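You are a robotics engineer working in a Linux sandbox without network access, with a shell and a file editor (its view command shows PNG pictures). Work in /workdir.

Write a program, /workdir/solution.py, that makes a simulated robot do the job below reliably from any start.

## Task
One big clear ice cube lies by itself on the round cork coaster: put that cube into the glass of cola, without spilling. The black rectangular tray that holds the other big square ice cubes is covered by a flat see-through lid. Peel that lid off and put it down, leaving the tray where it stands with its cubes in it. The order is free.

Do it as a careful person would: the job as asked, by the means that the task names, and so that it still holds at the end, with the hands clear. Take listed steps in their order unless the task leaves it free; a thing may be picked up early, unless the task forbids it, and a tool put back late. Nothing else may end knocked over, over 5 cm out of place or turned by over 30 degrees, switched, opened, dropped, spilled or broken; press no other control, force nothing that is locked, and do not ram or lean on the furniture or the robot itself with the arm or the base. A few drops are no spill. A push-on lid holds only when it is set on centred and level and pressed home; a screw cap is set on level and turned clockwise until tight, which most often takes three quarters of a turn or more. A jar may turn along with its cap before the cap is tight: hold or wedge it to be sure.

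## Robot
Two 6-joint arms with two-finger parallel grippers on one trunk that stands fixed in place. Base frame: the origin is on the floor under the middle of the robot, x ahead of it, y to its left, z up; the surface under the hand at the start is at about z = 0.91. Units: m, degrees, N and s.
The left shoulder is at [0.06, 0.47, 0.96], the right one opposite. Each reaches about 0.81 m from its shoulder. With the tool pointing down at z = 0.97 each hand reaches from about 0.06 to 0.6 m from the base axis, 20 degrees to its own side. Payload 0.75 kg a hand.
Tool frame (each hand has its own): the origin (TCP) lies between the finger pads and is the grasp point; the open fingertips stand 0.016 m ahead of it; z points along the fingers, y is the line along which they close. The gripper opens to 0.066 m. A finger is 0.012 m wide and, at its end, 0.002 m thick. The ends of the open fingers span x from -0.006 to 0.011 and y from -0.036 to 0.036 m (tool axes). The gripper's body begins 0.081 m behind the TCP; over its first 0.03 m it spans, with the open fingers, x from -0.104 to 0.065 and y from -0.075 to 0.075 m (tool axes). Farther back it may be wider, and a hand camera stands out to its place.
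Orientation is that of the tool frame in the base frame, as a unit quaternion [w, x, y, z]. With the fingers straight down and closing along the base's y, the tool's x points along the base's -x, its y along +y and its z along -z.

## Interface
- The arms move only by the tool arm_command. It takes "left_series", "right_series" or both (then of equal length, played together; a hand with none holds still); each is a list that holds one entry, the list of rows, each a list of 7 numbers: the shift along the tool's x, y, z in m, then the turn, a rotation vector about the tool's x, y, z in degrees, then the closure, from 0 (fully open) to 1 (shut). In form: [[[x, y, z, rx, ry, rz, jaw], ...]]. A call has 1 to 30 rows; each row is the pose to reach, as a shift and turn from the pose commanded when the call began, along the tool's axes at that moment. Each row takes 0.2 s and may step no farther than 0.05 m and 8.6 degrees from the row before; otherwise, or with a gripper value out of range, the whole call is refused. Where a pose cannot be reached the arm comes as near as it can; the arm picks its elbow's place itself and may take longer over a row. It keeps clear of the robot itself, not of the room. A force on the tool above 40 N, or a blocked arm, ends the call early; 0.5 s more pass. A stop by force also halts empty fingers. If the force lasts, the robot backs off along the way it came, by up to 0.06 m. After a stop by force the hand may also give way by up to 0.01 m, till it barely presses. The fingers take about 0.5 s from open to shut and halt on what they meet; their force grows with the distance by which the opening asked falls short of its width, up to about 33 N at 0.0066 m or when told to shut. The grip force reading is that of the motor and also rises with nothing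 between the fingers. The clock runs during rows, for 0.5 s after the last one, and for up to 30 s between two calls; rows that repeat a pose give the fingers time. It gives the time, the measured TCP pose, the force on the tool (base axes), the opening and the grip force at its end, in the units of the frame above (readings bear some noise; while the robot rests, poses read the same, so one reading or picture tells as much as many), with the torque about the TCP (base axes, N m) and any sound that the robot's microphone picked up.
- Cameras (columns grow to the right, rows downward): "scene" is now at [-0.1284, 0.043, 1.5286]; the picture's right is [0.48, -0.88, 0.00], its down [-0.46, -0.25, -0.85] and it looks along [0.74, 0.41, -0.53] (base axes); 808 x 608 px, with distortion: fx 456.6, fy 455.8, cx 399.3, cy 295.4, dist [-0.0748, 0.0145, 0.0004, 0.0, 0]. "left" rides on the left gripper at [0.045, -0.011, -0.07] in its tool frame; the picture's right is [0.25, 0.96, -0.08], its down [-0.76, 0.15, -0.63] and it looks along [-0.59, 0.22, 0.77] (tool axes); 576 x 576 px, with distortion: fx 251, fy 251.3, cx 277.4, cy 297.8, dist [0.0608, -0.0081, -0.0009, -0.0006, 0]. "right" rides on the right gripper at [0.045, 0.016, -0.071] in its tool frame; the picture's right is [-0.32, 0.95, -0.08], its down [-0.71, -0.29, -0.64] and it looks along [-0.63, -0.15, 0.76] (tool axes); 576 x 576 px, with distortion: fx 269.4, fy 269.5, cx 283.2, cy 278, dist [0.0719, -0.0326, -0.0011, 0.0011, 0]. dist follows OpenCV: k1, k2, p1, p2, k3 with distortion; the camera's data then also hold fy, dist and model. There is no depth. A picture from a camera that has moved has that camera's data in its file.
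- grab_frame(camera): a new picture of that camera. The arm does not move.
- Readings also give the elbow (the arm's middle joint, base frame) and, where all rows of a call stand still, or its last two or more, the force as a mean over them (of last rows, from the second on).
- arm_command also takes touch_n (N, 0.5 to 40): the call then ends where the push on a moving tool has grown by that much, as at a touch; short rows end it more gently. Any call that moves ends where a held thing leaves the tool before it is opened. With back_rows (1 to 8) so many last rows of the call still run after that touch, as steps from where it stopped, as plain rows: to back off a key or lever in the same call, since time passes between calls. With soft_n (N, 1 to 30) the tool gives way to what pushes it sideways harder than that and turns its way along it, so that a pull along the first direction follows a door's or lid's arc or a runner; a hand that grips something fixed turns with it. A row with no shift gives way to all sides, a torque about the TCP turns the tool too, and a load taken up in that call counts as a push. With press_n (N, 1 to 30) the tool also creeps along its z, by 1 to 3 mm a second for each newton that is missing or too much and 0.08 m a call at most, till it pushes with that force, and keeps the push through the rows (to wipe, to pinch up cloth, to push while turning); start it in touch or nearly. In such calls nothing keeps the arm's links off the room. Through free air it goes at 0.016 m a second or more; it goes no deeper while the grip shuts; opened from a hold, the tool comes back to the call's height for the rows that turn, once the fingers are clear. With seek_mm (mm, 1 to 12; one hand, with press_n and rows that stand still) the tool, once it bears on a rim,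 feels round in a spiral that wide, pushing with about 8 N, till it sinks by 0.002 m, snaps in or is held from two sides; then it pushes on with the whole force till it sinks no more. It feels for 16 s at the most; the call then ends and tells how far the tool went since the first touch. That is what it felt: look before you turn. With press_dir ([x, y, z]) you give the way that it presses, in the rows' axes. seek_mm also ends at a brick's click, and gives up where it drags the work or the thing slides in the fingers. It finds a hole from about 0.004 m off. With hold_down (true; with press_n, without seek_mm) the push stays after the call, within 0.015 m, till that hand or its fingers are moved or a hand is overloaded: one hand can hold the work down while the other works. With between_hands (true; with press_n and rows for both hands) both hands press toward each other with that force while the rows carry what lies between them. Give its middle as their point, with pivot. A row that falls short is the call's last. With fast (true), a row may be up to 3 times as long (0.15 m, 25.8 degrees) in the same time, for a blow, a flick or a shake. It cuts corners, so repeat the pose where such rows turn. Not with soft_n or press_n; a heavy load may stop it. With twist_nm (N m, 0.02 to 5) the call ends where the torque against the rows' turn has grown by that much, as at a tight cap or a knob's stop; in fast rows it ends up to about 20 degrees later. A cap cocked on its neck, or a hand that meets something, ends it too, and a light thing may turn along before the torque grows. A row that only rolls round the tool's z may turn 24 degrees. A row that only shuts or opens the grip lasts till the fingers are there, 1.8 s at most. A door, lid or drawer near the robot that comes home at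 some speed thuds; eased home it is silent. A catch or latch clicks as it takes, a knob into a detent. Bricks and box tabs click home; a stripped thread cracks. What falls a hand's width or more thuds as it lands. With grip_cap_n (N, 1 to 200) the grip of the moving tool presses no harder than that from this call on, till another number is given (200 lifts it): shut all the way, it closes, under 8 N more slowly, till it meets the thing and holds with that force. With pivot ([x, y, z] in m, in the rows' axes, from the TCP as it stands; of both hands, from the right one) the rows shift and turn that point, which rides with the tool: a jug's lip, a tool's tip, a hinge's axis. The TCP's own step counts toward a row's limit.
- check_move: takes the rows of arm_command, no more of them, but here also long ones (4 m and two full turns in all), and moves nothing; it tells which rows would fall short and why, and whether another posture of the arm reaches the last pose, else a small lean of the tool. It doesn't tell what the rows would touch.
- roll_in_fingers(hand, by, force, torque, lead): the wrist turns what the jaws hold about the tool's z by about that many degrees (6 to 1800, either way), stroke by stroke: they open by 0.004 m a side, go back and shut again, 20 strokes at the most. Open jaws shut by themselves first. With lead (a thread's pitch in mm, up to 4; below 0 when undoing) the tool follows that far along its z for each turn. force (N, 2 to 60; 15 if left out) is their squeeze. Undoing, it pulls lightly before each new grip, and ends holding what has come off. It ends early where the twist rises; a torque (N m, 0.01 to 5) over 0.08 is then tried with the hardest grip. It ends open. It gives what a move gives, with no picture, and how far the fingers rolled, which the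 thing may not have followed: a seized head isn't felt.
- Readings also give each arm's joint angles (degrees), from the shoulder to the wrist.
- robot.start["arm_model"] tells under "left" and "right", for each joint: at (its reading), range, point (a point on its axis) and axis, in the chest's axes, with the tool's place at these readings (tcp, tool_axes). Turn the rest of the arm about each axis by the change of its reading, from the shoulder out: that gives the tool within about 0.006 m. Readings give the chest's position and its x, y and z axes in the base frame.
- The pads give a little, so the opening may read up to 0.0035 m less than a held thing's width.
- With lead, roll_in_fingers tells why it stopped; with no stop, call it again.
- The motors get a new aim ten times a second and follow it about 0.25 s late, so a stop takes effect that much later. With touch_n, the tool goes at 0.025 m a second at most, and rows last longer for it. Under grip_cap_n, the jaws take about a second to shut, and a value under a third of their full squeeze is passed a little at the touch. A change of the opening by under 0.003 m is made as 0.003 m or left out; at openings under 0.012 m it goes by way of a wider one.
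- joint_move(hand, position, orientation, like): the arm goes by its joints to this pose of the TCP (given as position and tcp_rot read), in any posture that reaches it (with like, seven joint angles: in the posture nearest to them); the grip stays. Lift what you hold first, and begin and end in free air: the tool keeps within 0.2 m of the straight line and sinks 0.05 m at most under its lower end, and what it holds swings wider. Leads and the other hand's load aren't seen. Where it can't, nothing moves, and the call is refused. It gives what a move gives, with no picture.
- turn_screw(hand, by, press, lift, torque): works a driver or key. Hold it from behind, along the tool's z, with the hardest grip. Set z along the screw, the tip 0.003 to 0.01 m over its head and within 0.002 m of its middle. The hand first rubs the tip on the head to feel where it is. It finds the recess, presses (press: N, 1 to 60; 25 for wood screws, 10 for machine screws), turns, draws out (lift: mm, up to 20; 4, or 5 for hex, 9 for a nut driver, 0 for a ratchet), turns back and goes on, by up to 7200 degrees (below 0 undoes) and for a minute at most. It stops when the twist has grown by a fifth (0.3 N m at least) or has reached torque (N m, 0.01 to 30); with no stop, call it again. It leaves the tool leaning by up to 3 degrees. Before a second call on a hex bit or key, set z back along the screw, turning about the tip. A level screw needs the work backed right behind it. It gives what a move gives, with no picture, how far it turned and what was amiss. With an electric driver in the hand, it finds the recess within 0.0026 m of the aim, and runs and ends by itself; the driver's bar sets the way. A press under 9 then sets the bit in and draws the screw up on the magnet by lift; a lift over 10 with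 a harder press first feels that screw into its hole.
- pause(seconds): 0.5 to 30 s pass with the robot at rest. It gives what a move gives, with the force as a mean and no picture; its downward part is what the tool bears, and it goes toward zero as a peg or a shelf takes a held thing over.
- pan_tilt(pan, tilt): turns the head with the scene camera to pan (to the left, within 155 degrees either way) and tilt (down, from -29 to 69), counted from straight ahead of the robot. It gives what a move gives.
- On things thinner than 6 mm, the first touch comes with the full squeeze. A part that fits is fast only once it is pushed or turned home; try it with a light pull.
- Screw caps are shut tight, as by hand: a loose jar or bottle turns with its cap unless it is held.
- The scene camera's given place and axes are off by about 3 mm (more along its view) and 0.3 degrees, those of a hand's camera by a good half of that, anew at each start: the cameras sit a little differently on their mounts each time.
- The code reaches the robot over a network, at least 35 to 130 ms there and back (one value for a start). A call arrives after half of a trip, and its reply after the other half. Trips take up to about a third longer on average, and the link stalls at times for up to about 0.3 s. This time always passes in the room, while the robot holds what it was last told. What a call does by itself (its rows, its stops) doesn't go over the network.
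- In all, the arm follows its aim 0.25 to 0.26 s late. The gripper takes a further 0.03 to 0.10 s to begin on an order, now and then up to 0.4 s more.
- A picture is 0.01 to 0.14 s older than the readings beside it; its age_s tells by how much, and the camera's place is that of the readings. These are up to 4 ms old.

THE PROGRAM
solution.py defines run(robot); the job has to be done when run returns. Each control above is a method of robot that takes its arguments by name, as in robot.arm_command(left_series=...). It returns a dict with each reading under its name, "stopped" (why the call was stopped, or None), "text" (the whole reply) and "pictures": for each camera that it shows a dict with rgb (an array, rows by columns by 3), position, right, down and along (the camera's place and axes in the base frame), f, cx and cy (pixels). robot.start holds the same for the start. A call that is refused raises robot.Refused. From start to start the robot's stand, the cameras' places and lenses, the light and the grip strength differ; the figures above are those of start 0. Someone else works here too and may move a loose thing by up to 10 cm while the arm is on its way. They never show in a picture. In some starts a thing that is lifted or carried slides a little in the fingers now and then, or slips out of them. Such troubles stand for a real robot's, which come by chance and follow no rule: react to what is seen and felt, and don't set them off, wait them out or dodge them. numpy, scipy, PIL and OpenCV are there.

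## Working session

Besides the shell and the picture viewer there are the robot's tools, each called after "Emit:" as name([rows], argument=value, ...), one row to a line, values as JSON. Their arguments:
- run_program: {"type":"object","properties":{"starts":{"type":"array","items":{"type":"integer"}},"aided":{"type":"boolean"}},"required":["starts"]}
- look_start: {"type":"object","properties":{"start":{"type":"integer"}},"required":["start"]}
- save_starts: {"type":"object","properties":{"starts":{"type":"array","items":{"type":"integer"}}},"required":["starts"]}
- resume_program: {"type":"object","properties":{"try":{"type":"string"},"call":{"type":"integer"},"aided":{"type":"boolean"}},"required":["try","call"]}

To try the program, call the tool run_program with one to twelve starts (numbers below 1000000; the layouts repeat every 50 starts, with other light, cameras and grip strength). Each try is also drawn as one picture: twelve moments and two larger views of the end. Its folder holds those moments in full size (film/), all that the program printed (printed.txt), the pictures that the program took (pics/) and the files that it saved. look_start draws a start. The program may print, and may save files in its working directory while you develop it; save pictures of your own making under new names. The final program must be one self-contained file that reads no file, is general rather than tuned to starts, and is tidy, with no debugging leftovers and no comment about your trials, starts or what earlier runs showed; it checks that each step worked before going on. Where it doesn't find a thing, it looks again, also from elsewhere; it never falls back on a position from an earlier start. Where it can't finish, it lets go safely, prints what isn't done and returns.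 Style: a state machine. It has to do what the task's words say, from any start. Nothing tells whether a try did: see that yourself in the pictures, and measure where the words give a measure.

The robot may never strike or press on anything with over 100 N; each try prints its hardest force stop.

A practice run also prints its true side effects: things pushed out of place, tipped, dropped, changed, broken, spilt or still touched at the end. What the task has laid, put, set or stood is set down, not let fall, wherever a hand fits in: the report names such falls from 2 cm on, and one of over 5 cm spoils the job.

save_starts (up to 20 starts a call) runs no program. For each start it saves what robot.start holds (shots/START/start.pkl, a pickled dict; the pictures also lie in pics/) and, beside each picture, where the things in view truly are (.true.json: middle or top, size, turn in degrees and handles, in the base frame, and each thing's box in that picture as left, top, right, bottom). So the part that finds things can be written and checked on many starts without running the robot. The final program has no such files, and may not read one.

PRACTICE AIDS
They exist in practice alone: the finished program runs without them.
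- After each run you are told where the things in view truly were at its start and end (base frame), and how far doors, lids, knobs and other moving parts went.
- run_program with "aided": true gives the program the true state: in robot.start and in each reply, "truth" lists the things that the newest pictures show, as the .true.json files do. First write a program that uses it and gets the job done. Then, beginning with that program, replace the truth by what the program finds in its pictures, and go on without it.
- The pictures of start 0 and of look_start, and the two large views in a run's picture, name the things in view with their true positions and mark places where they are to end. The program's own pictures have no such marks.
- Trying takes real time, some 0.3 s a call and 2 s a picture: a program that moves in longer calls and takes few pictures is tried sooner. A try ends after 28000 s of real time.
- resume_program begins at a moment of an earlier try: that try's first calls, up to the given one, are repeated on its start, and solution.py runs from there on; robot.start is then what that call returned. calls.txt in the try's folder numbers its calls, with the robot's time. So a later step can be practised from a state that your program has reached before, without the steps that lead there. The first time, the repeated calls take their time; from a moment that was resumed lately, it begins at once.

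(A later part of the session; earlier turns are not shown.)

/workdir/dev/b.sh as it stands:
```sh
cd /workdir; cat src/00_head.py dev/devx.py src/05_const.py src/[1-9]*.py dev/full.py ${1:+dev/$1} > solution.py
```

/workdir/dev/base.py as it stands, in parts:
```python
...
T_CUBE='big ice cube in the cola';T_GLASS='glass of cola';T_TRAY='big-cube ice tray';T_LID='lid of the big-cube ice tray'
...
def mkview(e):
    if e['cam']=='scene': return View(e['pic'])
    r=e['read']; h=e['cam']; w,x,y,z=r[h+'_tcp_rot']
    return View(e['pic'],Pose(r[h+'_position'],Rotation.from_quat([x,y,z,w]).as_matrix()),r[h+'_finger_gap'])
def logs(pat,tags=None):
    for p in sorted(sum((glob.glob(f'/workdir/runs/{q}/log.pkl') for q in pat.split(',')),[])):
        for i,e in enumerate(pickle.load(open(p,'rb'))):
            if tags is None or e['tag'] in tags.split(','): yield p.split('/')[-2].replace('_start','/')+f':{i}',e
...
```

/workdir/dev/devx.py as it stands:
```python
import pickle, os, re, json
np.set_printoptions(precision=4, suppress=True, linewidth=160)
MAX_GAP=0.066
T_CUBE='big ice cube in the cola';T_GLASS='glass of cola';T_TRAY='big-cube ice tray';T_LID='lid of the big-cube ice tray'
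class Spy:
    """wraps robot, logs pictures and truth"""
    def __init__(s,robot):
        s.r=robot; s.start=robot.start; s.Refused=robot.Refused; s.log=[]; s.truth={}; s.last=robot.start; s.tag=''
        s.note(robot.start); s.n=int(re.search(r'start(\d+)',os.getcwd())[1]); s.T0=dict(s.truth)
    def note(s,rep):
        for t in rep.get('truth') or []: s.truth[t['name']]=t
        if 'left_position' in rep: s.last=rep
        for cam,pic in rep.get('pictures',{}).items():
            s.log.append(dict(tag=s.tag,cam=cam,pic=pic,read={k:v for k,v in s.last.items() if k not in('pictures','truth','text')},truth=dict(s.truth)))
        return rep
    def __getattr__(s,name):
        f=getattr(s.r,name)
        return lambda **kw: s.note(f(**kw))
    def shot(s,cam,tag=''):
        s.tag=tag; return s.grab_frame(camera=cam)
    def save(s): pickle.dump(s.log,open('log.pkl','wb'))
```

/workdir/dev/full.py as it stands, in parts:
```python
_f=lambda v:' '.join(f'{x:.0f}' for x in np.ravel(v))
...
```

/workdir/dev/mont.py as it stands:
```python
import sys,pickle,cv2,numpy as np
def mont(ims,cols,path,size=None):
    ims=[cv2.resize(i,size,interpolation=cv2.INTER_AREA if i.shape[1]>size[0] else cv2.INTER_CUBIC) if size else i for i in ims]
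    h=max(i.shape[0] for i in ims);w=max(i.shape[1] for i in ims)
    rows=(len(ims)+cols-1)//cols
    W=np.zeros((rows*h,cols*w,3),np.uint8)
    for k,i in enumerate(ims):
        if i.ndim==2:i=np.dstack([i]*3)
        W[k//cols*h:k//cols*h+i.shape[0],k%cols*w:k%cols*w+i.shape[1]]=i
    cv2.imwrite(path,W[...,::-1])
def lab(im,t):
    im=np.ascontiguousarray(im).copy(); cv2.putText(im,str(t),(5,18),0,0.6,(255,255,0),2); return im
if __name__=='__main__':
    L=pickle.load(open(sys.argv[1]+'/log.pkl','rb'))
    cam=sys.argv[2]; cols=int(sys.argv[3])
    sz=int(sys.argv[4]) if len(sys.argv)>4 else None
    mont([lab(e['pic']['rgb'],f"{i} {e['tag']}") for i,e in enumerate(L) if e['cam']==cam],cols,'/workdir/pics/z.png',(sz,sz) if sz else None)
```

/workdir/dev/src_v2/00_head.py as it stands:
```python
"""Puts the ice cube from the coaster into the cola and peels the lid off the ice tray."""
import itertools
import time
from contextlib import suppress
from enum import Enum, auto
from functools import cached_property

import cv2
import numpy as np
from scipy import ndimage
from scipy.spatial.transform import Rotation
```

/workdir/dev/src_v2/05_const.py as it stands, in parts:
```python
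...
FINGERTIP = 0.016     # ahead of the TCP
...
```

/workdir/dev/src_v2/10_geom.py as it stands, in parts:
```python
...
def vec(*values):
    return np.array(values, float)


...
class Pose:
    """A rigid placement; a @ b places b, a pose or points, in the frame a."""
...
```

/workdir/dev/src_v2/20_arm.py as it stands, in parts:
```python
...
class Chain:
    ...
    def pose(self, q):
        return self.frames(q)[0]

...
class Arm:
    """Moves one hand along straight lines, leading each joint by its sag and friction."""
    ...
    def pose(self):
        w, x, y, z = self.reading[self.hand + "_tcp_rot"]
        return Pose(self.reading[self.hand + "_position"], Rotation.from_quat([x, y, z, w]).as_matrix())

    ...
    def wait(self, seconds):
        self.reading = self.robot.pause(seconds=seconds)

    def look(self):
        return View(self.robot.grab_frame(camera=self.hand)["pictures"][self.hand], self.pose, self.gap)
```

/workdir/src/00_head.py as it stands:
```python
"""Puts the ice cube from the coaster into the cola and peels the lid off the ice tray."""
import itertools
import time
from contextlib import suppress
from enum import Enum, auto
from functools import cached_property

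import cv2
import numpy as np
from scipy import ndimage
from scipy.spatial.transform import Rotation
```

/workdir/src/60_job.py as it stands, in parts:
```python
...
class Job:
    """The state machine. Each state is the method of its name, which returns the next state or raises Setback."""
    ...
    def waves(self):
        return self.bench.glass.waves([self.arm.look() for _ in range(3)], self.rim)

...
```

Emit:
run_program(starts=[715,721,723,726,727,728,730,731,733,735,736,737])

```text
start 715: the program ran to its end; ended at 211 s after 120 calls; force stops 0; side effects: none; picture: runs/056_start715/film.png
truly, at the start (base frame, m): big ice cube in the cola middle [0.406, -0.165, 0.928], turned -85.0 degrees; glass of cola middle [0.51, 0.28, 0.947], turned -78.0 degrees; big-cube ice tray middle [0.543, 0.033, 0.927], turned -5.0 degrees; coaster middle [0.406, -0.165, 0.904], turned -85.0 degrees; lid of the big-cube ice tray middle [0.543, 0.033, 0.951], turned -5.0 degrees
truly, at the end (base frame, m): big ice cube in the cola middle [0.515, 0.278, 0.951], turned -156.0 degrees; glass of cola middle [0.51, 0.28, 0.947], turned -78.0 degrees; big-cube ice tray middle [0.535, 0.029, 0.927], turned -8.0 degrees; lid of the spare ice tray middle [0.583, -0.493, 0.952], turned -91.0 degrees; spare ice tray middle [0.583, -0.493, 0.927], turned -91.0 degrees; lid of the big-cube ice tray middle [0.585, 0.459, 0.904], turned 2.0 degrees; coaster middle [0.406, -0.165, 0.904], turned -85.0 degrees; window handle middle [0.585, 0.65, 1.418], turned to 0.0 degrees (shut 0.0, open 90.0)
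truly, parts that move: window handle turns from 0 (shut) to 90 (open) degrees: 0 at the start, 0 to 0 on the way, 0 at the end; top drawer unit drawer slides from 0 (shut) to 475 (open) mm: 0 at the start, 0 to 0 on the way, 0 at the end; second drawer unit drawer slides from 0 (shut) to 475 (open) mm: 0 at the start, 0 to 0 on the way, 0 at the end; left unit drawer slides from 0 (shut) to 475 (open) mm: 0 at the start, 0 to 0 on the way, 0 at the end; floor of the far left cell of the big-cube ice tra slides from 0 (shut) to 30 (open) mm: -0 at the start, -0 to -0 on the way, -0 at the end

start 721: the program ran to its end; ended at 351 s after 170 calls; force stops 0; side effects: none; picture: runs/056_start721/film.png
truly, at the start (base frame, m): big ice cube in the cola middle [0.411, -0.084, 0.942], turned -104.0 degrees; glass of cola middle [0.485, 0.32, 0.962], turned -75.0 degrees; big-cube ice tray middle [0.515, 0.118, 0.941], turned 1.0 degrees; lid of the big-cube ice tray middle [0.515, 0.118, 0.966], turned 1.0 degrees; lid of the spare ice tray middle [0.614, -0.4, 0.966], turned -85.0 degrees; spare ice tray middle [0.614, -0.4, 0.941], turned -85.0 degrees; coaster middle [0.411, -0.084, 0.919], turned -104.0 degrees; right unit drawer middle [0.496, -0.624, 0.785], slid to 0.0 (shut 0.0, open 0.475)
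truly, at the end (base frame, m): glass of cola middle [0.485, 0.321, 0.962], turned -76.0 degrees; big-cube ice tray middle [0.504, 0.119, 0.941], turned 2.0 degrees; lid of the big-cube ice tray middle [0.498, 0.507, 0.919], turned 5.0 degrees; lid of the spare ice tray middle [0.614, -0.4, 0.966], turned -85.0 degrees; spare ice tray middle [0.614, -0.4, 0.941], turned -85.0 degrees; left unit drawer middle [0.476, 0.44, 0.785], slid to 0.0 (shut 0.0, open 0.475); window handle middle [0.487, 0.736, 1.432], turned to 0.0 degrees (shut 0.0, open 90.0); floor of the far left cell of the big-cube ice tra middle [0.451, 0.143, 0.917], slid to -0.0 (shut 0.0, open 0.03)
truly, parts that move: right unit drawer slides from 0 (shut) to 475 (open) mm: 0 at the start, 0 to 0 on the way, 0 at the end; left unit drawer slides from 0 (shut) to 475 (open) mm: 0 at the start, 0 to 0 on the way, 0 at the end; window handle turns from 0 (shut) to 90 (open) degrees: 0 at the start, 0 to 0 on the way, 0 at the end; top drawer unit drawer slides from 0 (shut) to 475 (open) mm: 0 at the start, 0 to 0 on the way, 0 at the end; second drawer unit drawer slides from 0 (shut) to 475 (open) mm: 0 at the start, 0 to 0 on the way, 0 at the end; floor of the far left cell of the big-cube ice tra slides from 0 (shut) to 30 (open) mm: -0 at the start, -0 to -0 on the way, -0 at the end

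start 723: the program ran to its end; ended at 289 s after 144 calls; force stops 0; side effects: none; picture: runs/056_start723/film.png
truly, at the start (base frame, m): big ice cube in the cola middle [0.411, -0.034, 0.929], turned -97.0 degrees; glass of cola middle [0.444, 0.373, 0.949], turned -84.0 degrees; big-cube ice tray middle [0.516, 0.159, 0.928], turned 3.0 degrees; lid of the big-cube ice tray middle [0.516, 0.159, 0.953], turned 3.0 degrees; lid of the spare ice tray middle [0.634, -0.356, 0.953], turned -83.0 degrees; spare ice tray middle [0.634, -0.356, 0.928], turned -83.0 degrees; coaster middle [0.411, -0.034, 0.905], turned -97.0 degrees
truly, at the end (base frame, m): glass of cola middle [0.444, 0.373, 0.949], turned -84.0 degrees; big-cube ice tray middle [0.505, 0.159, 0.928], turned 3.0 degrees; lid of the big-cube ice tray middle [0.485, 0.561, 0.905], turned 12.0 degrees; floor of the far left cell of the big-cube ice tra middle [0.452, 0.182, 0.904], slid to -0.0 (shut 0.0, open 0.03); lid of the spare ice tray middle [0.634, -0.356, 0.953], turned -83.0 degrees; big ice cube middle [0.503, 0.184, 0.928], turned 3.0 degrees; left unit drawer middle [0.466, 0.478, 0.772], slid to 0.0 (shut 0.0, open 0.475); spare ice tray middle [0.634, -0.356, 0.928], turned -83.0 degrees; window handle middle [0.466, 0.776, 1.419], turned to 0.0 degrees (shut 0.0, open 90.0); big ice cube middle [0.454, 0.13, 0.928], turned 3.0 degrees
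truly, parts that move: left unit drawer slides from 0 (shut) to 475 (open) mm: 0 at the start, 0 to 0 on the way, 0 at the end; window handle turns from 0 (shut) to 90 (open) degrees: 0 at the start, 0 to 0 on the way, 0 at the end; top drawer unit drawer slides from 0 (shut) to 475 (open) mm: 0 at the start, 0 to 0 on the way, 0 at the end; second drawer unit drawer slides from 0 (shut) to 475 (open) mm: 0 at the start, 0 to 0 on the way, 0 at the end; floor of the far left cell of the big-cube ice tra slides from 0 (shut) to 30 (open) mm: -0 at the start, -0 to -0 on the way, -0 at the end

start 726: the program ran to its end; ended at 265 s after 135 calls; force stops 0; side effects: none; picture: runs/056_start726/film.png
truly, at the start (base frame, m): big ice cube in the cola middle [0.413, -0.106, 0.942], turned -85.0 degrees; glass of cola middle [0.524, 0.316, 0.962], turned -106.0 degrees; big-cube ice tray middle [0.539, 0.099, 0.941], turned -2.0 degrees; lid of the big-cube ice tray middle [0.539, 0.099, 0.966], turned -2.0 degrees; lid of the spare ice tray middle [0.612, -0.424, 0.966], turned -88.0 degrees; spare ice tray middle [0.612, -0.424, 0.941], turned -88.0 degrees; coaster middle [0.413, -0.106, 0.919], turned -85.0 degrees; right unit drawer middle [0.481, -0.642, 0.785], slid to 0.0 (shut 0.0, open 0.475)
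truly, at the end (base frame, m): big ice cube in the cola middle [0.524, 0.314, 0.966], turned -135.0 degrees; glass of cola middle [0.524, 0.316, 0.962], turned -106.0 degrees; big-cube ice tray middle [0.533, 0.098, 0.941], turned -2.0 degrees; lid of the big-cube ice tray middle [0.496, 0.486, 0.919], turned 2.0 degrees; lid of the spare ice tray middle [0.612, -0.424, 0.966], turned -88.0 degrees; spare ice tray middle [0.612, -0.424, 0.941], turned -88.0 degrees; left unit drawer middle [0.518, 0.422, 0.785], slid to 0.0 (shut 0.0, open 0.475)
truly, parts that move: right unit drawer slides from 0 (shut) to 475 (open) mm: 0 at the start, 0 to 0 on the way, 0 at the end; left unit drawer slides from 0 (shut) to 475 (open) mm: 0 at the start, 0 to 0 on the way, 0 at the end; top drawer unit drawer slides from 0 (shut) to 475 (open) mm: 0 at the start, 0 to 0 on the way, 0 at the end; second drawer unit drawer slides from 0 (shut) to 475 (open) mm: 0 at the start, 0 to 0 on the way, 0 at the end; floor of the far left cell of the big-cube ice tra slides from 0 (shut) to 30 (open) mm: -0 at the start, -0 to -0 on the way, -0 at the end

start 727: the program ran to its end; ended at 252 s after 138 calls; force stops 1, the hardest at 40 N; side effects: none; picture: runs/056_start727/film.png
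truly, at the start (base frame, m): big ice cube in the cola middle [0.517, -0.067, 0.931], turned -97.0 degrees; glass of cola middle [0.529, 0.354, 0.951], turned -70.0 degrees; big-cube ice tray middle [0.617, 0.142, 0.93], turned 7.0 degrees; lid of the big-cube ice tray middle [0.617, 0.142, 0.955], turned 7.0 degrees
truly, at the end (base frame, m): big ice cube in the cola middle [0.536, 0.354, 0.955], turned -100.0 degrees; glass of cola middle [0.529, 0.354, 0.951], turned -70.0 degrees; big-cube ice tray middle [0.641, 0.139, 0.93], turned 5.0 degrees
truly, parts that move: top drawer unit drawer slides from 0 (shut) to 475 (open) mm: 0 at the start, 0 to 0 on the way, 0 at the end; second drawer unit drawer slides from 0 (shut) to 475 (open) mm: 0 at the start, 0 to 0 on the way, 0 at the end; left unit drawer slides from 0 (shut) to 475 (open) mm: 0 at the start, 0 to 0 on the way, 0 at the end; ice bucket handle turns from 93 (shut) to -93 (open) degrees: 93 at the start, 93 to 93 on the way, 93 at the end; floor of the far left cell of the big-cube ice tra slides from 0 (shut) to 30 (open) mm: -0 at the start, -0 to -0 on the way, -0 at the end; window handle turns from 0 (shut) to 90 (open) degrees: 0 at the start, 0 to 0 on the way, 0 at the end
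PEEL_LID: the left arm was stopped: stopped in row 3 (left hand): the force on the tool passed its limit at 40 N (the readings are from after the stop); the commanded pose is now the measured one

start 728: the program ran to its end; ended at 250 s after 133 calls; force stops 0; side effects: none; picture: runs/056_start728/film.png
truly, at the start (base frame, m): big ice cube in the cola middle [0.383, -0.115, 0.927], turned -75.0 degrees; glass of cola middle [0.466, 0.312, 0.947], turned -85.0 degrees; big-cube ice tray middle [0.515, 0.088, 0.926], turned -2.0 degrees; lid of the spare ice tray middle [0.583, -0.436, 0.951], turned -88.0 degrees; lid of the big-cube ice tray middle [0.515, 0.088, 0.951], turned -2.0 degrees; spare ice tray middle [0.583, -0.436, 0.926], turned -88.0 degrees; coaster middle [0.383, -0.115, 0.904], turned -75.0 degrees
truly, at the end (base frame, m): big ice cube in the cola middle [0.469, 0.319, 0.951], turned -25.0 degrees; glass of cola middle [0.466, 0.312, 0.947], turned -85.0 degrees; big-cube ice tray middle [0.504, 0.095, 0.926], turned 0.0 degrees; lid of the big-cube ice tray middle [0.533, 0.483, 0.903], turned -1.0 degrees; lid of the spare ice tray middle [0.583, -0.436, 0.951], turned -88.0 degrees; spare ice tray middle [0.583, -0.436, 0.926], turned -88.0 degrees; window handle middle [0.525, 0.707, 1.417], turned to 0.0 degrees (shut 0.0, open 90.0); left unit drawer middle [0.496, 0.411, 0.77], slid to 0.0 (shut 0.0, open 0.475)
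truly, parts that move: window handle turns from 0 (shut) to 90 (open) degrees: 0 at the start, 0 to 0 on the way, 0 at the end; top drawer unit drawer slides from 0 (shut) to 475 (open) mm: 0 at the start, 0 to 0 on the way, 0 at the end; second drawer unit drawer slides from 0 (shut) to 475 (open) mm: 0 at the start, 0 to 0 on the way, 0 at the end; left unit drawer slides from 0 (shut) to 475 (open) mm: 0 at the start, 0 to 0 on the way, 0 at the end; floor of the far left cell of the big-cube ice tra slides from 0 (shut) to 30 (open) mm: -0 at the start, -0 to -0 on the way, -0 at the end

start 730: the program ran to its end; ended at 249 s after 140 calls; force stops 0; side effects: none; picture: runs/056_start730/film.png
truly, at the start (base frame, m): big ice cube in the cola middle [0.424, -0.016, 0.93], turned -88.0 degrees; glass of cola middle [0.452, 0.392, 0.95], turned -97.0 degrees; big-cube ice tray middle [0.532, 0.188, 0.93], turned 5.0 degrees; lid of the big-cube ice tray middle [0.532, 0.188, 0.954], turned 5.0 degrees; coaster middle [0.424, -0.016, 0.907], turned -88.0 degrees; lid of the spare ice tray middle [0.663, -0.323, 0.955], turned -81.0 degrees
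truly, at the end (base frame, m): glass of cola middle [0.452, 0.392, 0.95], turned -97.0 degrees; big-cube ice tray middle [0.521, 0.18, 0.93], turned 2.0 degrees; lid of the big-cube ice tray middle [0.44, 0.576, 0.907], turned 20.0 degrees; floor of the far left cell of the big-cube ice tra middle [0.468, 0.204, 0.906], slid to -0.0 (shut 0.0, open 0.03); big ice cube middle [0.52, 0.206, 0.93], turned 3.0 degrees; big ice cube middle [0.472, 0.153, 0.93], turned 2.0 degrees; left unit drawer middle [0.474, 0.507, 0.774], slid to 0.0 (shut 0.0, open 0.475)
truly, parts that move: left unit drawer slides from 0 (shut) to 475 (open) mm: 0 at the start, 0 to 0 on the way, 0 at the end; top drawer unit drawer slides from 0 (shut) to 475 (open) mm: 0 at the start, 0 to 0 on the way, 0 at the end; second drawer unit drawer slides from 0 (shut) to 475 (open) mm: 0 at the start, 0 to 0 on the way, 0 at the end; window handle turns from 0 (shut) to 90 (open) degrees: 0 at the start, 0 to 0 on the way, 0 at the end; floor of the far left cell of the big-cube ice tra slides from 0 (shut) to 30 (open) mm: -0 at the start, -0 to -0 on the way, -0 at the end

start 731: the program ran to its end; ended at 248 s after 132 calls; force stops 0; side effects: none; picture: runs/056_start731/film.png
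truly, at the start (base frame, m): big ice cube in the cola middle [0.422, -0.115, 0.93], turned -95.0 degrees; glass of cola middle [0.542, 0.33, 0.949], turned -80.0 degrees; big-cube ice tray middle [0.56, 0.082, 0.929], turned -6.0 degrees; lid of the spare ice tray middle [0.593, -0.444, 0.954], turned -92.0 degrees; spare ice tray middle [0.593, -0.444, 0.929], turned -92.0 degrees; lid of the big-cube ice tray middle [0.56, 0.082, 0.954], turned -6.0 degrees; right unit drawer middle [0.447, -0.652, 0.773], slid to 0.0 (shut 0.0, open 0.475)
truly, at the end (base frame, m): glass of cola middle [0.542, 0.33, 0.949], turned -80.0 degrees; big-cube ice tray middle [0.577, 0.082, 0.929], turned -7.0 degrees; lid of the spare ice tray middle [0.593, -0.444, 0.954], turned -92.0 degrees; spare ice tray middle [0.593, -0.444, 0.929], turned -92.0 degrees; lid of the big-cube ice tray middle [0.585, 0.504, 0.906], turned 4.0 degrees
truly, parts that move: right unit drawer slides from 0 (shut) to 475 (open) mm: 0 at the start, 0 to 0 on the way, 0 at the end; top drawer unit drawer slides from 0 (shut) to 475 (open) mm: 0 at the start, 0 to 0 on the way, 0 at the end; second drawer unit drawer slides from 0 (shut) to 475 (open) mm: 0 at the start, 0 to 0 on the way, 0 at the end; left unit drawer slides from 0 (shut) to 475 (open) mm: 0 at the start, 0 to 0 on the way, 0 at the end; window handle turns from 0 (shut) to 90 (open) degrees: 0 at the start, 0 to 0 on the way, 0 at the end; floor of the far left cell of the big-cube ice tra slides from 0 (shut) to 30 (open) mm: -0 at the start, -0 to -0 on the way, -0 at the end
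CALM_COLA: the left arm was stopped: stopped in row 4 (left hand): the held thing left the tool; the commanded pose is now the measured one

start 733: the program ran to its end; ended at 252 s after 138 calls; force stops 0; side effects: none; picture: runs/056_start733/film.png
truly, at the start (base frame, m): big ice cube in the cola middle [0.431, -0.112, 0.936], turned -103.0 degrees; glass of cola middle [0.488, 0.309, 0.955], turned -87.0 degrees; big-cube ice tray middle [0.549, 0.095, 0.935], turned 2.0 degrees; lid of the big-cube ice tray middle [0.549, 0.095, 0.959], turned 2.0 degrees; lid of the spare ice tray middle [0.658, -0.421, 0.96], turned -84.0 degrees; spare ice tray middle [0.658, -0.421, 0.935], turned -84.0 degrees; coaster middle [0.431, -0.112, 0.912], turned -103.0 degrees
truly, at the end (base frame, m): glass of cola middle [0.486, 0.308, 0.955], turned -86.0 degrees; big-cube ice tray middle [0.535, 0.103, 0.935], turned 5.0 degrees; lid of the big-cube ice tray middle [0.541, 0.473, 0.912], turned -4.0 degrees; window handle middle [0.51, 0.713, 1.426], turned to 0.0 degrees (shut 0.0, open 90.0); lid of the spare ice tray middle [0.658, -0.421, 0.96], turned -84.0 degrees; spare ice tray middle [0.658, -0.421, 0.935], turned -84.0 degrees; left unit drawer middle [0.504, 0.416, 0.779], slid to 0.0 (shut 0.0, open 0.475)
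truly, parts that move: window handle turns from 0 (shut) to 90 (open) degrees: 0 at the start, 0 to 0 on the way, 0 at the end; left unit drawer slides from 0 (shut) to 475 (open) mm: 0 at the start, 0 to 0 on the way, 0 at the end; top drawer unit drawer slides from 0 (shut) to 475 (open) mm: 0 at the start, 0 to 0 on the way, 0 at the end; second drawer unit drawer slides from 0 (shut) to 475 (open) mm: 0 at the start, 0 to 0 on the way, 0 at the end; floor of the far left cell of the big-cube ice tra slides from 0 (shut) to 30 (open) mm: -0 at the start, -0 to -0 on the way, -0 at the end

start 735: the program ran to its end; ended at 297 s after 146 calls; force stops 1, the hardest at 42 N; side effects: none; picture: runs/056_start735/film.png
truly, at the start (base frame, m): big ice cube in the cola middle [0.398, -0.118, 0.944], turned -90.0 degrees; glass of cola middle [0.446, 0.332, 0.964], turned -94.0 degrees; big-cube ice tray middle [0.506, 0.097, 0.944], turned 3.0 degrees; lid of the big-cube ice tray middle [0.506, 0.097, 0.968], turned 3.0 degrees; lid of the spare ice tray middle [0.619, -0.418, 0.968], turned -83.0 degrees; spare ice tray middle [0.619, -0.418, 0.944], turned -83.0 degrees; coaster middle [0.398, -0.118, 0.921], turned -90.0 degrees
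truly, at the end (base frame, m): big ice cube in the cola middle [0.442, 0.325, 0.968], turned -103.0 degrees; glass of cola middle [0.446, 0.332, 0.964], turned -94.0 degrees; big-cube ice tray middle [0.498, 0.095, 0.944], turned 2.0 degrees; lid of the big-cube ice tray middle [0.478, 0.525, 0.921], turned 10.0 degrees; lid of the spare ice tray middle [0.619, -0.418, 0.968], turned -83.0 degrees; spare ice tray middle [0.619, -0.418, 0.944], turned -83.0 degrees; window handle middle [0.462, 0.714, 1.435], turned to 0.0 degrees (shut 0.0, open 90.0); left unit drawer middle [0.459, 0.417, 0.788], slid to 0.0 (shut 0.0, open 0.475); coaster middle [0.398, -0.118, 0.921], turned -90.0 degrees
truly, parts that move: window handle turns from 0 (shut) to 90 (open) degrees: 0 at the start, 0 to 0 on the way, 0 at the end; left unit drawer slides from 0 (shut) to 475 (open) mm: 0 at the start, 0 to 0 on the way, 0 at the end; top drawer unit drawer slides from 0 (shut) to 475 (open) mm: 0 at the start, 0 to 0 on the way, 0 at the end; second drawer unit drawer slides from 0 (shut) to 475 (open) mm: 0 at the start, 0 to 0 on the way, 0 at the end; floor of the far left cell of the big-cube ice tra slides from 0 (shut) to 30 (open) mm: -0 at the start, -0 to -0 on the way, -0 at the end

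start 736: the program ran to its end; ended at 256 s after 135 calls; force stops 0; side effects: none; picture: runs/056_start736/film.png
truly, at the start (base frame, m): big ice cube in the cola middle [0.381, -0.13, 0.946], turned -108.0 degrees; glass of cola middle [0.464, 0.284, 0.965], turned -85.0 degrees; big-cube ice tray middle [0.505, 0.082, 0.945], turned 1.0 degrees; lid of the big-cube ice tray middle [0.505, 0.082, 0.97], turned 1.0 degrees; lid of the spare ice tray middle [0.605, -0.436, 0.97], turned -85.0 degrees; spare ice tray middle [0.605, -0.436, 0.945], turned -85.0 degrees; coaster middle [0.381, -0.13, 0.922], turned -108.0 degrees
truly, at the end (base frame, m): glass of cola middle [0.464, 0.284, 0.965], turned -85.0 degrees; big-cube ice tray middle [0.5, 0.092, 0.945], turned 3.0 degrees; lid of the spare ice tray middle [0.605, -0.436, 0.97], turned -85.0 degrees; spare ice tray middle [0.605, -0.436, 0.945], turned -85.0 degrees; left unit drawer middle [0.466, 0.403, 0.789], slid to 0.0 (shut 0.0, open 0.475); lid of the big-cube ice tray middle [0.622, 0.382, 0.922], turned -36.0 degrees; coaster middle [0.381, -0.13, 0.922], turned -108.0 degrees
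truly, parts that move: left unit drawer slides from 0 (shut) to 475 (open) mm: 0 at the start, 0 to 0 on the way, 0 at the end; top drawer unit drawer slides from 0 (shut) to 475 (open) mm: 0 at the start, 0 to 0 on the way, 0 at the end; second drawer unit drawer slides from 0 (shut) to 475 (open) mm: 0 at the start, 0 to 0 on the way, 0 at the end; ice bucket handle turns from 93 (shut) to -93 (open) degrees: 93 at the start, 93 to 93 on the way, 93 at the end; floor of the far left cell of the big-cube ice tra slides from 0 (shut) to 30 (open) mm: -0 at the start, -0 to -0 on the way, -0 at the end; window handle turns from 0 (shut) to 90 (open) degrees: 0 at the start, 0 to 0 on the way, 0 at the end

start 737: the program ran to its end; ended at 276 s after 139 calls; force stops 0; side effects: none; picture: runs/056_start737/film.png
truly, at the start (base frame, m): big ice cube in the cola middle [0.422, -0.084, 0.945], turned -78.0 degrees; glass of cola middle [0.449, 0.354, 0.965], turned -86.0 degrees; big-cube ice tray middle [0.515, 0.124, 0.944], turned 4.0 degrees; lid of the big-cube ice tray middle [0.515, 0.124, 0.969], turned 4.0 degrees; lid of the spare ice tray middle [0.638, -0.389, 0.969], turned -82.0 degrees; spare ice tray middle [0.638, -0.389, 0.944], turned -82.0 degrees; coaster middle [0.422, -0.084, 0.921], turned -78.0 degrees
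truly, at the end (base frame, m): big ice cube in the cola middle [0.445, 0.352, 0.969], turned -18.0 degrees; glass of cola middle [0.449, 0.354, 0.965], turned -86.0 degrees; big-cube ice tray middle [0.505, 0.122, 0.944], turned 3.0 degrees; lid of the big-cube ice tray middle [0.439, 0.523, 0.921], turned 7.0 degrees; lid of the spare ice tray middle [0.638, -0.389, 0.969], turned -82.0 degrees; left unit drawer middle [0.461, 0.443, 0.788], slid to 0.0 (shut 0.0, open 0.475); window handle middle [0.458, 0.74, 1.435], turned to 0.0 degrees (shut 0.0, open 90.0); spare ice tray middle [0.638, -0.389, 0.944], turned -82.0 degrees; floor of the far left cell of the big-cube ice tra middle [0.452, 0.145, 0.92], slid to -0.0 (shut 0.0, open 0.03); big ice cube middle [0.503, 0.147, 0.944], turned 3.0 degrees
truly, parts that move: left unit drawer slides from 0 (shut) to 475 (open) mm: 0 at the start, 0 to 0 on the way, 0 at the end; window handle turns from 0 (shut) to 90 (open) degrees: 0 at the start, 0 to 0 on the way, 0 at the end; top drawer unit drawer slides from 0 (shut) to 475 (open) mm: 0 at the start, 0 to 0 on the way, 0 at the end; second drawer unit drawer slides from 0 (shut) to 475 (open) mm: 0 at the start, 0 to 0 on the way, 0 at the end; floor of the far left cell of the big-cube ice tra slides from 0 (shut) to 30 (open) mm: -0 at the start, -0 to -0 on the way, -0 at the end
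```

```bash
cd /workdir; python3 dev/sm.py 056; cat runs/056_start735/printed.txt; grep -n -i "stop" runs/056_start735/calls.txt | cut -c1-250
```

```text
715; spot .61,.65,.99,.61,.65,.02; v4; gl .53,.52; w.00,.00,.00; ice 2.54; tr .64,.68,.59,.54; [0.9 1.2 1.  0.8 0.8 0.6] 5; [1.4 2.1 1.8 1.7 1.7 1.7] 5; catch 0.1 g2.6; waits 0; place -0 420 -51 y-2; el 53,50,49,47,99
721; spot .62,.60,.05,.61,.60,.07; v4; gl .53,.55; w.48,.55,.56,.61,.00,.00; ice 2.34; tr .65,.68,.62,.50; [0.7 1.2 0.9 0.9 0.7 0.6] 5; [1.5 2.2 1.8 1.8 1.7 1.7] 5; catch 0.4 g2.3; waits 19; place 0 380 -51 y4; el 54,51,60,72,111
723; spot .59,.70,.05,.59,.63,.07; v3; gl .57,.57; w.02,.00,.00; ice 2.83; tr .61,.68,.59,.50; [0.8 1.2 0.8 0.8 0.6 0.5] 5; [1.5 2.4 1.5 1.6 1.5 1.5] 5; catch 0.1 g2.4; waits 13; place -20 400 -51 y11; el 49,47,78,83,117
726; spot .58,.60,.00,.58,.61,.01; v3; gl .59,.54; w.00,.00,.00; ice 1.93; tr .72,.66,.60,.55; [0.9 1.2 0.9 0.8 0.8 0.6] 5; [1.5 2.  1.6 1.5 1.4 1.5] 5; catch 0.1 g2.3; waits 9; place -60 380 -51 y2; el 47,48,47,64,114
727; spot .66,.55,.02,.66,.61,.03; v4; gl .55,.54; w.00,.00,.00; ice 2.32; tr .62,.63,.56,.54; [0.8 1.2 0.9 0.8 0.8 0.6] 5; [1.6 2.  1.6 1.4 1.7 1.4] 5; catch 4.1,4.6,0.9 g2.2; waits 5; place 120 320 -51 y-24; el 48,48,49,47,58
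      171 peel_lid     !!! Setback('the left arm was stopped: stopped in row 3 (left hand): the force on the tool passed its limit at 40 N (the readings are from after the stop); the commanded po
728; spot .63,.70,.01,.63,.62,.06; v3; gl .58,.57; w.00,.00,.00; ice 2.66; tr .73,.68,.67,.60; [0.9 1.2 0.8 0.8 0.6 0.6] 5; [1.7 2.1 1.7 1.7 1.6 1.7] 5; catch 0.4 g2.3; waits 8; place 0 400 -51 y2; el 50,51,67,72,109
730; spot .64,.65,.07,.63,.67,.08; v3; gl .61,.61; w.00,.00,.00; ice 2.40; tr .72,.70,.60,.68,.60,.54; [0.7 1.2 0.8 0.8 0.6 0.5] 5; [1.5 2.1 1.7 1.6 1.6 1.6] 5; catch -0.0,-0.1 g0.0,g2.6; waits 4; place -60 380 -51 y14; el 53,52,77,81,123
731; spot .63,.66,.03,.63,.64,.05; v3; gl .63,.61; w.37,.01; ice 2.00; tr .75,.70,.64,.55; [0.9 1.2 0.9 0.8 0.7 0.6] 5; [1.8 2.3 1.7 1.7 1.7 1.7] 5; catch 3.7,0.4 g2.3; waits 7; place -20 420 -51 y4; el 51,49,49,60,96
       51 calm_cola    !!! Setback('the left arm was stopped: stopped in row 4 (left hand): the held thing left the tool; the commanded pose is now the measured one')
733; spot .59,.66,.03,.59,.61,.08; v3; gl .53,.52; w.50,.28,.00,.00,.00; ice 2.88; tr .71,.68,.62,.49; [0.6 1.2 0.8 0.8 0.5 0.5] 5; [1.4 2.3 1.5 1.5 1.3 1.4] 5; catch 0.4 g2.0; waits 6; place 0 380 -51 y1; el 49,51,59,61,107
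735; spot .71,.61,.99,.71,.59,.00; v3; gl .52,.54; w.00,.00,.00; ice 2.86; tr .71,.69,.61,.52; [0.9 1.2 0.8 0.7 0.6 0.5] 5; [1.5 2.2 1.5 1.4 1.5 1.5] 5; catch 0.1 g2.0; waits 13; place 0 420 -51 y6; el 54,51,73,66,115
736; spot .61,.63,.00,.61,.58,.02; v4; gl .60,.53; w.01,.00,.00; ice 2.46; tr .76,.66,.61,.55; [0.8 1.2 0.8 0.8 0.5 0.6] 5; [1.7 2.2 1.7 1.5 1.8 1.5] 5; catch -0.1 g2.0; waits 7; place 120 300 -51 y-33; el 56,50,62,67,80
737; spot .57,.65,.02,.58,.60,.05; v3; gl .62,.60; w.00,.00,.00; ice 2.41; tr .71,.67,.62,.57; [0.9 1.3 0.8 0.8 0.7 0.5] 5; [1.5 2.1 1.5 1.6 1.5 1.5] 5; catch 0.1 g2.3; waits 11; place -60 400 -51 y8; el 48,46,73,71,124
```

```bash
cd /workdir && for s in 721 735 731 733; do grep -E "release|calm" runs/056_start$s/say.txt | cut -c1-100; echo; done; sed -n 20,32p runs/056_start721/calls.txt | cut -c1-150; grep -E "peel_lid|back_off|free_lid" runs/056_start727/say.txt | cut -c1-60 | awk '{printf "%s %s %s %s|", $1,$3,$4,$5}'
```

```text
  43 release_cube g40.6 el76 F5
  44 release_cube g40.6 el76 F-3
  49 release_cube g12.2 el80 F22
  49 calm_cola    waves 0.48
  52 calm_cola    g12.2 el80 F24
  52 calm_cola    waves 0.55
  55 calm_cola    g12.2 el80 F27
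  55 calm_cola    waves 0.56
  58 calm_cola    g12.2 el80 F26
  58 calm_cola    waves 0.61
  61 calm_cola    g12.2 el80 F26
  68 calm_cola    g12.2 el73 F-8
  70 calm_cola    g12.2 el73 F-7
  70 calm_cola    waves 0.00
  70 calm_cola    waves 0.00
  73 calm_cola    g12.2 el70 F-8

  43 release_cube g40.4 el87 F5
  44 release_cube g40.4 el87 F-4
  51 release_cube g11.6 el90 F20
  51 calm_cola    waves 0.00
  58 calm_cola    g11.6 el84 F-8
  59 calm_cola    g11.6 el84 F-10
  59 calm_cola    waves 0.00
  59 calm_cola    waves 0.00
  62 calm_cola    g11.6 el81 F-10

  42 release_cube g40.6 el64 F3
  43 release_cube g40.6 el64 F4
  46 release_cube g13.7 el68 F20
  46 calm_cola    waves 0.37
  49 calm_cola    g14.0 el69 F28
  49 calm_cola    waves 0.01
  51 calm_cola    !!! Setback('the left arm was stopped: stopped in row 4 (left hand): the held thin

  48 release_cube g40.5 el76 F5
  49 release_cube g40.5 el76 F5
  53 release_cube g12.2 el79 F22
  53 calm_cola    waves 0.50
  56 calm_cola    g12.2 el79 F23
  56 calm_cola    waves 0.28
  58 calm_cola    g12.2 el79 F25
  58 calm_cola    waves 0.00
  65 calm_cola    g12.6 el73 F-7
  67 calm_cola    g12.6 el73 F-8
  67 calm_cola    waves 0.00
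  67 calm_cola    waves 0.00
  69 calm_cola    g12.6 el69 F-8

20 39.6 s grab_frame
21 43.2 s arm_command
22 44.5 s arm_command
23 48.7 s arm_command
24 48.8 s grab_frame
25 49.1 s grab_frame
26 49.2 s grab_frame
27 51.9 s arm_command
28 52.0 s grab_frame
29 52.2 s grab_frame
30 52.5 s grab_frame
31 55.2 s arm_command
32 55.3 s grab_frame
112 g2.2 el79 F-5|112 pitch 1.0 #28|115 g2.2 el73 F-0|115 pitch 1.1 #29|117 g2.2 el68 F2|117 pitch 1.0 #30|119 g2.2 el67 F-5|119 pitch 1.2 #31|121 g2.2 el66 F-12|121 pitch 1.3 #32|123 g2.2 el66 F-12|123 pitch 3.0 #33|126 g2.2 el61 F-8|126 pitch 1.6 #34|129 g2.2 el55 F-9|129 pitch 2.0 #35|131 g2.2 el54 F-11|131 pitch 4.9 #36|137 wait g2.2 el54|137 pitch 4.8 #37|144 wait g2.2 el54|144 pitch 4.6 #38|151 wait g2.2 el54|151 pitch 3.9 #39|157 wait g2.2 el54|157 pitch 1.6 #40|159 g2.2 el53 F-9|159 pitch 0.9 #41|161 g2.2 el51 F-8|161 pitch 1.1 #42|163 g2.2 el50 F-11|163 pitch 1.2 #43|164 g2.2 el49 F-12|164 pitch 1.1 #44|166 g2.2 el47 F-10|166 pitch -0.2 #45|168 g2.2 el48 F0|168 pitch -0.7 #46|170 g2.2 el49 F-5|170 pitch -1.7 #47|171 !!! Setback('the left|177 g2.2 el50 F-1|177 pitch -3.6 #48|183 wait g2.2 el50|183 pitch -2.7 #49|185 g2.2 el51 F-2|185 pitch 1.2 #50|188 g2.2 el52 F-1|188 pitch 1.3 #51|190 g2.2 el52 F1|190 pitch 1.3 #52|193 g2.2 el60 F2|193 pitch 1.4 #53|195 g2.2 el60 F1|195 pitch 1.3 #54|198 g2.2 el57 F-9|198 pitch 1.4 #55|
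```

```bash
cd /workdir && cat > dev/x10.py <<'E'
def run(robot):
    r=Spy(robot); a=Arm(r,'left'); print(robot.start.get('stopped'))
    for i in range(8):
        a.wait(.5); a.look(); T=r.truth
        if T_CUBE not in T: continue
        c=T[T_CUBE]; G=vec(*T[T_GLASS]['centre'])+[0,0,.046]
        print(f"t{a.reading['time']:.1f} g{a.gap*1000:.1f} F{_f(a.reading['left_ft_force'])} tip {_f((a.pose@[0,0,FINGERTIP]-G)*1000)} cube {_f((c['centre']-G)*1000)} y{c['yaw']} t{c['tilt']} z{_f((vec(*c['foot_top_z'])-G[2])*1000)} glass t{T[T_GLASS]['tilt']}")
    r.save()
E
sh dev/b.sh x10.py; sed -n 19,26p runs/056_start735/calls.txt; cat dev/u8.py
```

```text
19 39.1 s grab_frame
20 43.1 s arm_command
21 44.3 s arm_command
22 47.1 s arm_command
23 48.0 s joint_move
24 51.0 s arm_command
25 51.1 s grab_frame
26 51.2 s grab_frame
exec(open('dev/base.py').read())
ims=[]
for n,e in logs(sys.argv[1]):
    if n.split(':')[1] not in sys.argv[2].split(','): continue
    v=mkview(e); im=np.uint8(255*(v.rgb/255)**.8)
    ims.append(lab(cv2.resize(im,(520,520*im.shape[0]//im.shape[1])),n))
ims=[np.pad(i,((0,520-i.shape[0]),(0,0),(0,0))) for i in ims]
mont(ims,3,Z)
```

Emit:
resume_program(try="056_start721", call=27, aided=true)

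```text
start 721: the program ran to its end; ended at 62 s after 16 calls; force stops 0; side effects: drink ice is still touched; picture: runs/057_start721/film.png
truly, at the start (base frame, m): big ice cube in the cola middle [0.411, -0.084, 0.942], turned -104.0 degrees; glass of cola middle [0.485, 0.32, 0.962], turned -75.0 degrees; big-cube ice tray middle [0.515, 0.118, 0.941], turned 1.0 degrees; lid of the big-cube ice tray middle [0.515, 0.118, 0.966], turned 1.0 degrees; lid of the spare ice tray middle [0.614, -0.4, 0.966], turned -85.0 degrees; spare ice tray middle [0.614, -0.4, 0.941], turned -85.0 degrees; coaster middle [0.411, -0.084, 0.919], turned -104.0 degrees; right unit drawer middle [0.496, -0.624, 0.785], slid to 0.0 (shut 0.0, open 0.475)
truly, at the end (base frame, m): glass of cola middle [0.485, 0.321, 0.962], turned -76.0 degrees; big-cube ice tray middle [0.515, 0.118, 0.941], turned 1.0 degrees; lid of the big-cube ice tray middle [0.515, 0.118, 0.966], turned 1.0 degrees; left unit drawer middle [0.476, 0.44, 0.785], slid to 0.0 (shut 0.0, open 0.475); lid of the spare ice tray middle [0.614, -0.4, 0.966], turned -85.0 degrees; spare ice tray middle [0.614, -0.4, 0.941], turned -85.0 degrees; coaster middle [0.411, -0.084, 0.919], turned -104.0 degrees
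truly, parts that move: right unit drawer slides from 0 (shut) to 475 (open) mm: 0 at the start, 0 to 0 on the way, 0 at the end; left unit drawer slides from 0 (shut) to 475 (open) mm: 0 at the start, 0 to 0 on the way, 0 at the end; window handle turns from 0 (shut) to 90 (open) degrees: 0 at the start, 0 to 0 on the way, 0 at the end; top drawer unit drawer slides from 0 (shut) to 475 (open) mm: 0 at the start, 0 to 0 on the way, 0 at the end; second drawer unit drawer slides from 0 (shut) to 475 (open) mm: 0 at the start, 0 to 0 on the way, 0 at the end
None
t53.1 g12.2 F11 -3 25 tip 4 0 -35 cube 6 1 -56 y-99.0 t90 z-76 -35 glass t0
t54.3 g12.2 F10 -3 23 tip 4 0 -35 cube 6 1 -56 y-99.0 t90 z-76 -35 glass t0
t55.6 g12.2 F10 -4 24 tip 4 0 -35 cube 6 1 -56 y-99.0 t90 z-76 -35 glass t0
t56.8 g12.2 F10 -3 24 tip 4 0 -35 cube 6 1 -56 y-99.0 t90 z-76 -35 glass t0
t58.0 g12.2 F10 -2 24 tip 4 0 -35 cube 6 1 -56 y-99.0 t90 z-76 -35 glass t0
t59.3 g12.2 F11 -3 24 tip 4 0 -35 cube 6 1 -56 y-99.0 t90 z-76 -35 glass t0
t60.5 g12.2 F11 -3 23 tip 4 0 -35 cube 6 1 -56 y-99.0 t90 z-76 -35 glass t0
t61.7 g12.2 F11 -4 23 tip 4 0 -35 cube 6 1 -56 y-99.0 t90 z-76 -35 glass t0
```

```bash
cd /workdir && python3 - <<'E'
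import sys; sys.argv=['x']
exec(open('dev/base.py').read())
ims=[]
for n,e in logs('056_start721'):
    i=int(n.split(':')[1])
    if e['tag']!='calm_cola': continue
    v=mkview(e); im=np.uint8(255*(v.rgb/255)**.8)[40:460,0:460]
    ims.append(lab(cv2.resize(im,(260,238)),n))
for n,e in logs('057_start721'):
    if e['cam']!='left': continue
    v=mkview(e); im=np.uint8(255*(v.rgb/255)**.8)[40:460,0:460]
    ims.append(lab(cv2.resize(im,(260,238)),n))
mont(ims[:15]+ims[-3:],6,Z)
E
```

```text
(no output)
```

View /workdir/pics/z.png

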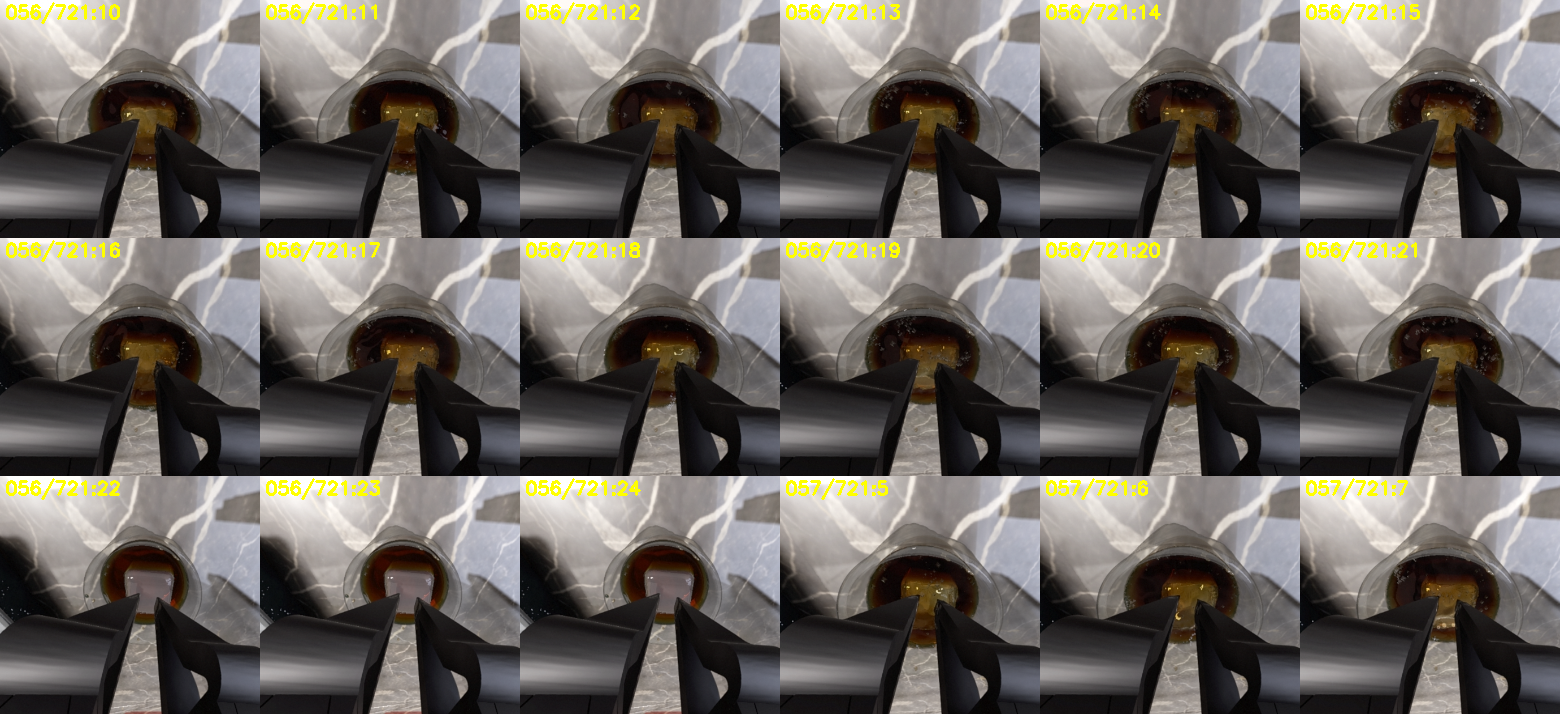

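```bash
cd /workdir && cat > dev/x11h.py <<'E'
def setup(robot):
    r=Spy(robot); job=Job(r); a=job.arm; g=job.bench.glass; a.look(); g.pose=Pose(vec(*r.truth[T_GLASS]['centre'])+[0,0,.046]); job.rim=g.pose
    def show(t):
        v=[a.look() for _ in range(3)]; T=r.truth; c=T[T_CUBE]; G=vec(*T[T_GLASS]['centre'])+[0,0,.046]
        print(t,f"t{a.reading['time']:.1f} g{a.gap*1000:.1f} F{_f(a.reading['left_ft_force'])} tip {np.round((a.pose@[0,0,FINGERTIP]-job.rim.p)*1000,1)} cube {_f((c['centre']-G)*1000)} t{c['tilt']} waves {g.waves(v,job.rim):.2f}")
    return r,job,a,show
E
cp dev/x11h.py dev/x11.py; cat >> dev/x11.py <<'E'
def run(robot):
    r,job,a,show=setup(robot); show('0')
    for i in range(14):
        a.reading=r.arm_command(left_series=[[[0,0,-.002,0,0,0,1-.012/.066]]*6]); show(i)
    r.save()
E
sh dev/b.sh x11.py
```

```text
(no output)
```

Emit:
resume_program(try="056_start721", call=27, aided=true)

```text
start 721: the program crashed; ended at 53 s after 4 calls; force stops 0; side effects: drink ice is still touched; picture: runs/058_start721/film.png
truly, at the start (base frame, m): big ice cube in the cola middle [0.411, -0.084, 0.942], turned -104.0 degrees; glass of cola middle [0.485, 0.32, 0.962], turned -75.0 degrees; big-cube ice tray middle [0.515, 0.118, 0.941], turned 1.0 degrees; lid of the big-cube ice tray middle [0.515, 0.118, 0.966], turned 1.0 degrees; lid of the spare ice tray middle [0.614, -0.4, 0.966], turned -85.0 degrees; spare ice tray middle [0.614, -0.4, 0.941], turned -85.0 degrees; coaster middle [0.411, -0.084, 0.919], turned -104.0 degrees; right unit drawer middle [0.496, -0.624, 0.785], slid to 0.0 (shut 0.0, open 0.475)
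truly, at the end (base frame, m): glass of cola middle [0.485, 0.321, 0.962], turned -76.0 degrees; big-cube ice tray middle [0.515, 0.118, 0.941], turned 1.0 degrees; lid of the big-cube ice tray middle [0.515, 0.118, 0.966], turned 1.0 degrees; left unit drawer middle [0.476, 0.44, 0.785], slid to 0.0 (shut 0.0, open 0.475); lid of the spare ice tray middle [0.614, -0.4, 0.966], turned -85.0 degrees; spare ice tray middle [0.614, -0.4, 0.941], turned -85.0 degrees; coaster middle [0.411, -0.084, 0.919], turned -104.0 degrees
truly, parts that move: right unit drawer slides from 0 (shut) to 475 (open) mm: 0 at the start, 0 to 0 on the way, 0 at the end; left unit drawer slides from 0 (shut) to 475 (open) mm: 0 at the start, 0 to 0 on the way, 0 at the end
Traceback (most recent call last):
  File "solution.py", line 1423, in run
    r,job,a,show=setup(robot); show('0')
                               ~~~~^^^^^
  File "solution.py", line 1419, in show
    v=[a.look() for _ in range(3)]; T=r.truth; c=T[T_CUBE]; G=vec(*T[T_GLASS]['centre'])+[0,0,.046]
                                                 ~^^^^^^^^
KeyError: 'big ice cube in the cola'
```

```bash
cd /workdir && sed -i "s/c=T\[T_CUBE\];/c=T.get(T_CUBE,dict(centre=vec(0,0,0),tilt=0));/" dev/x11h.py dev/x11.py && sh dev/b.sh x11.py
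```

```text
(no output)
```

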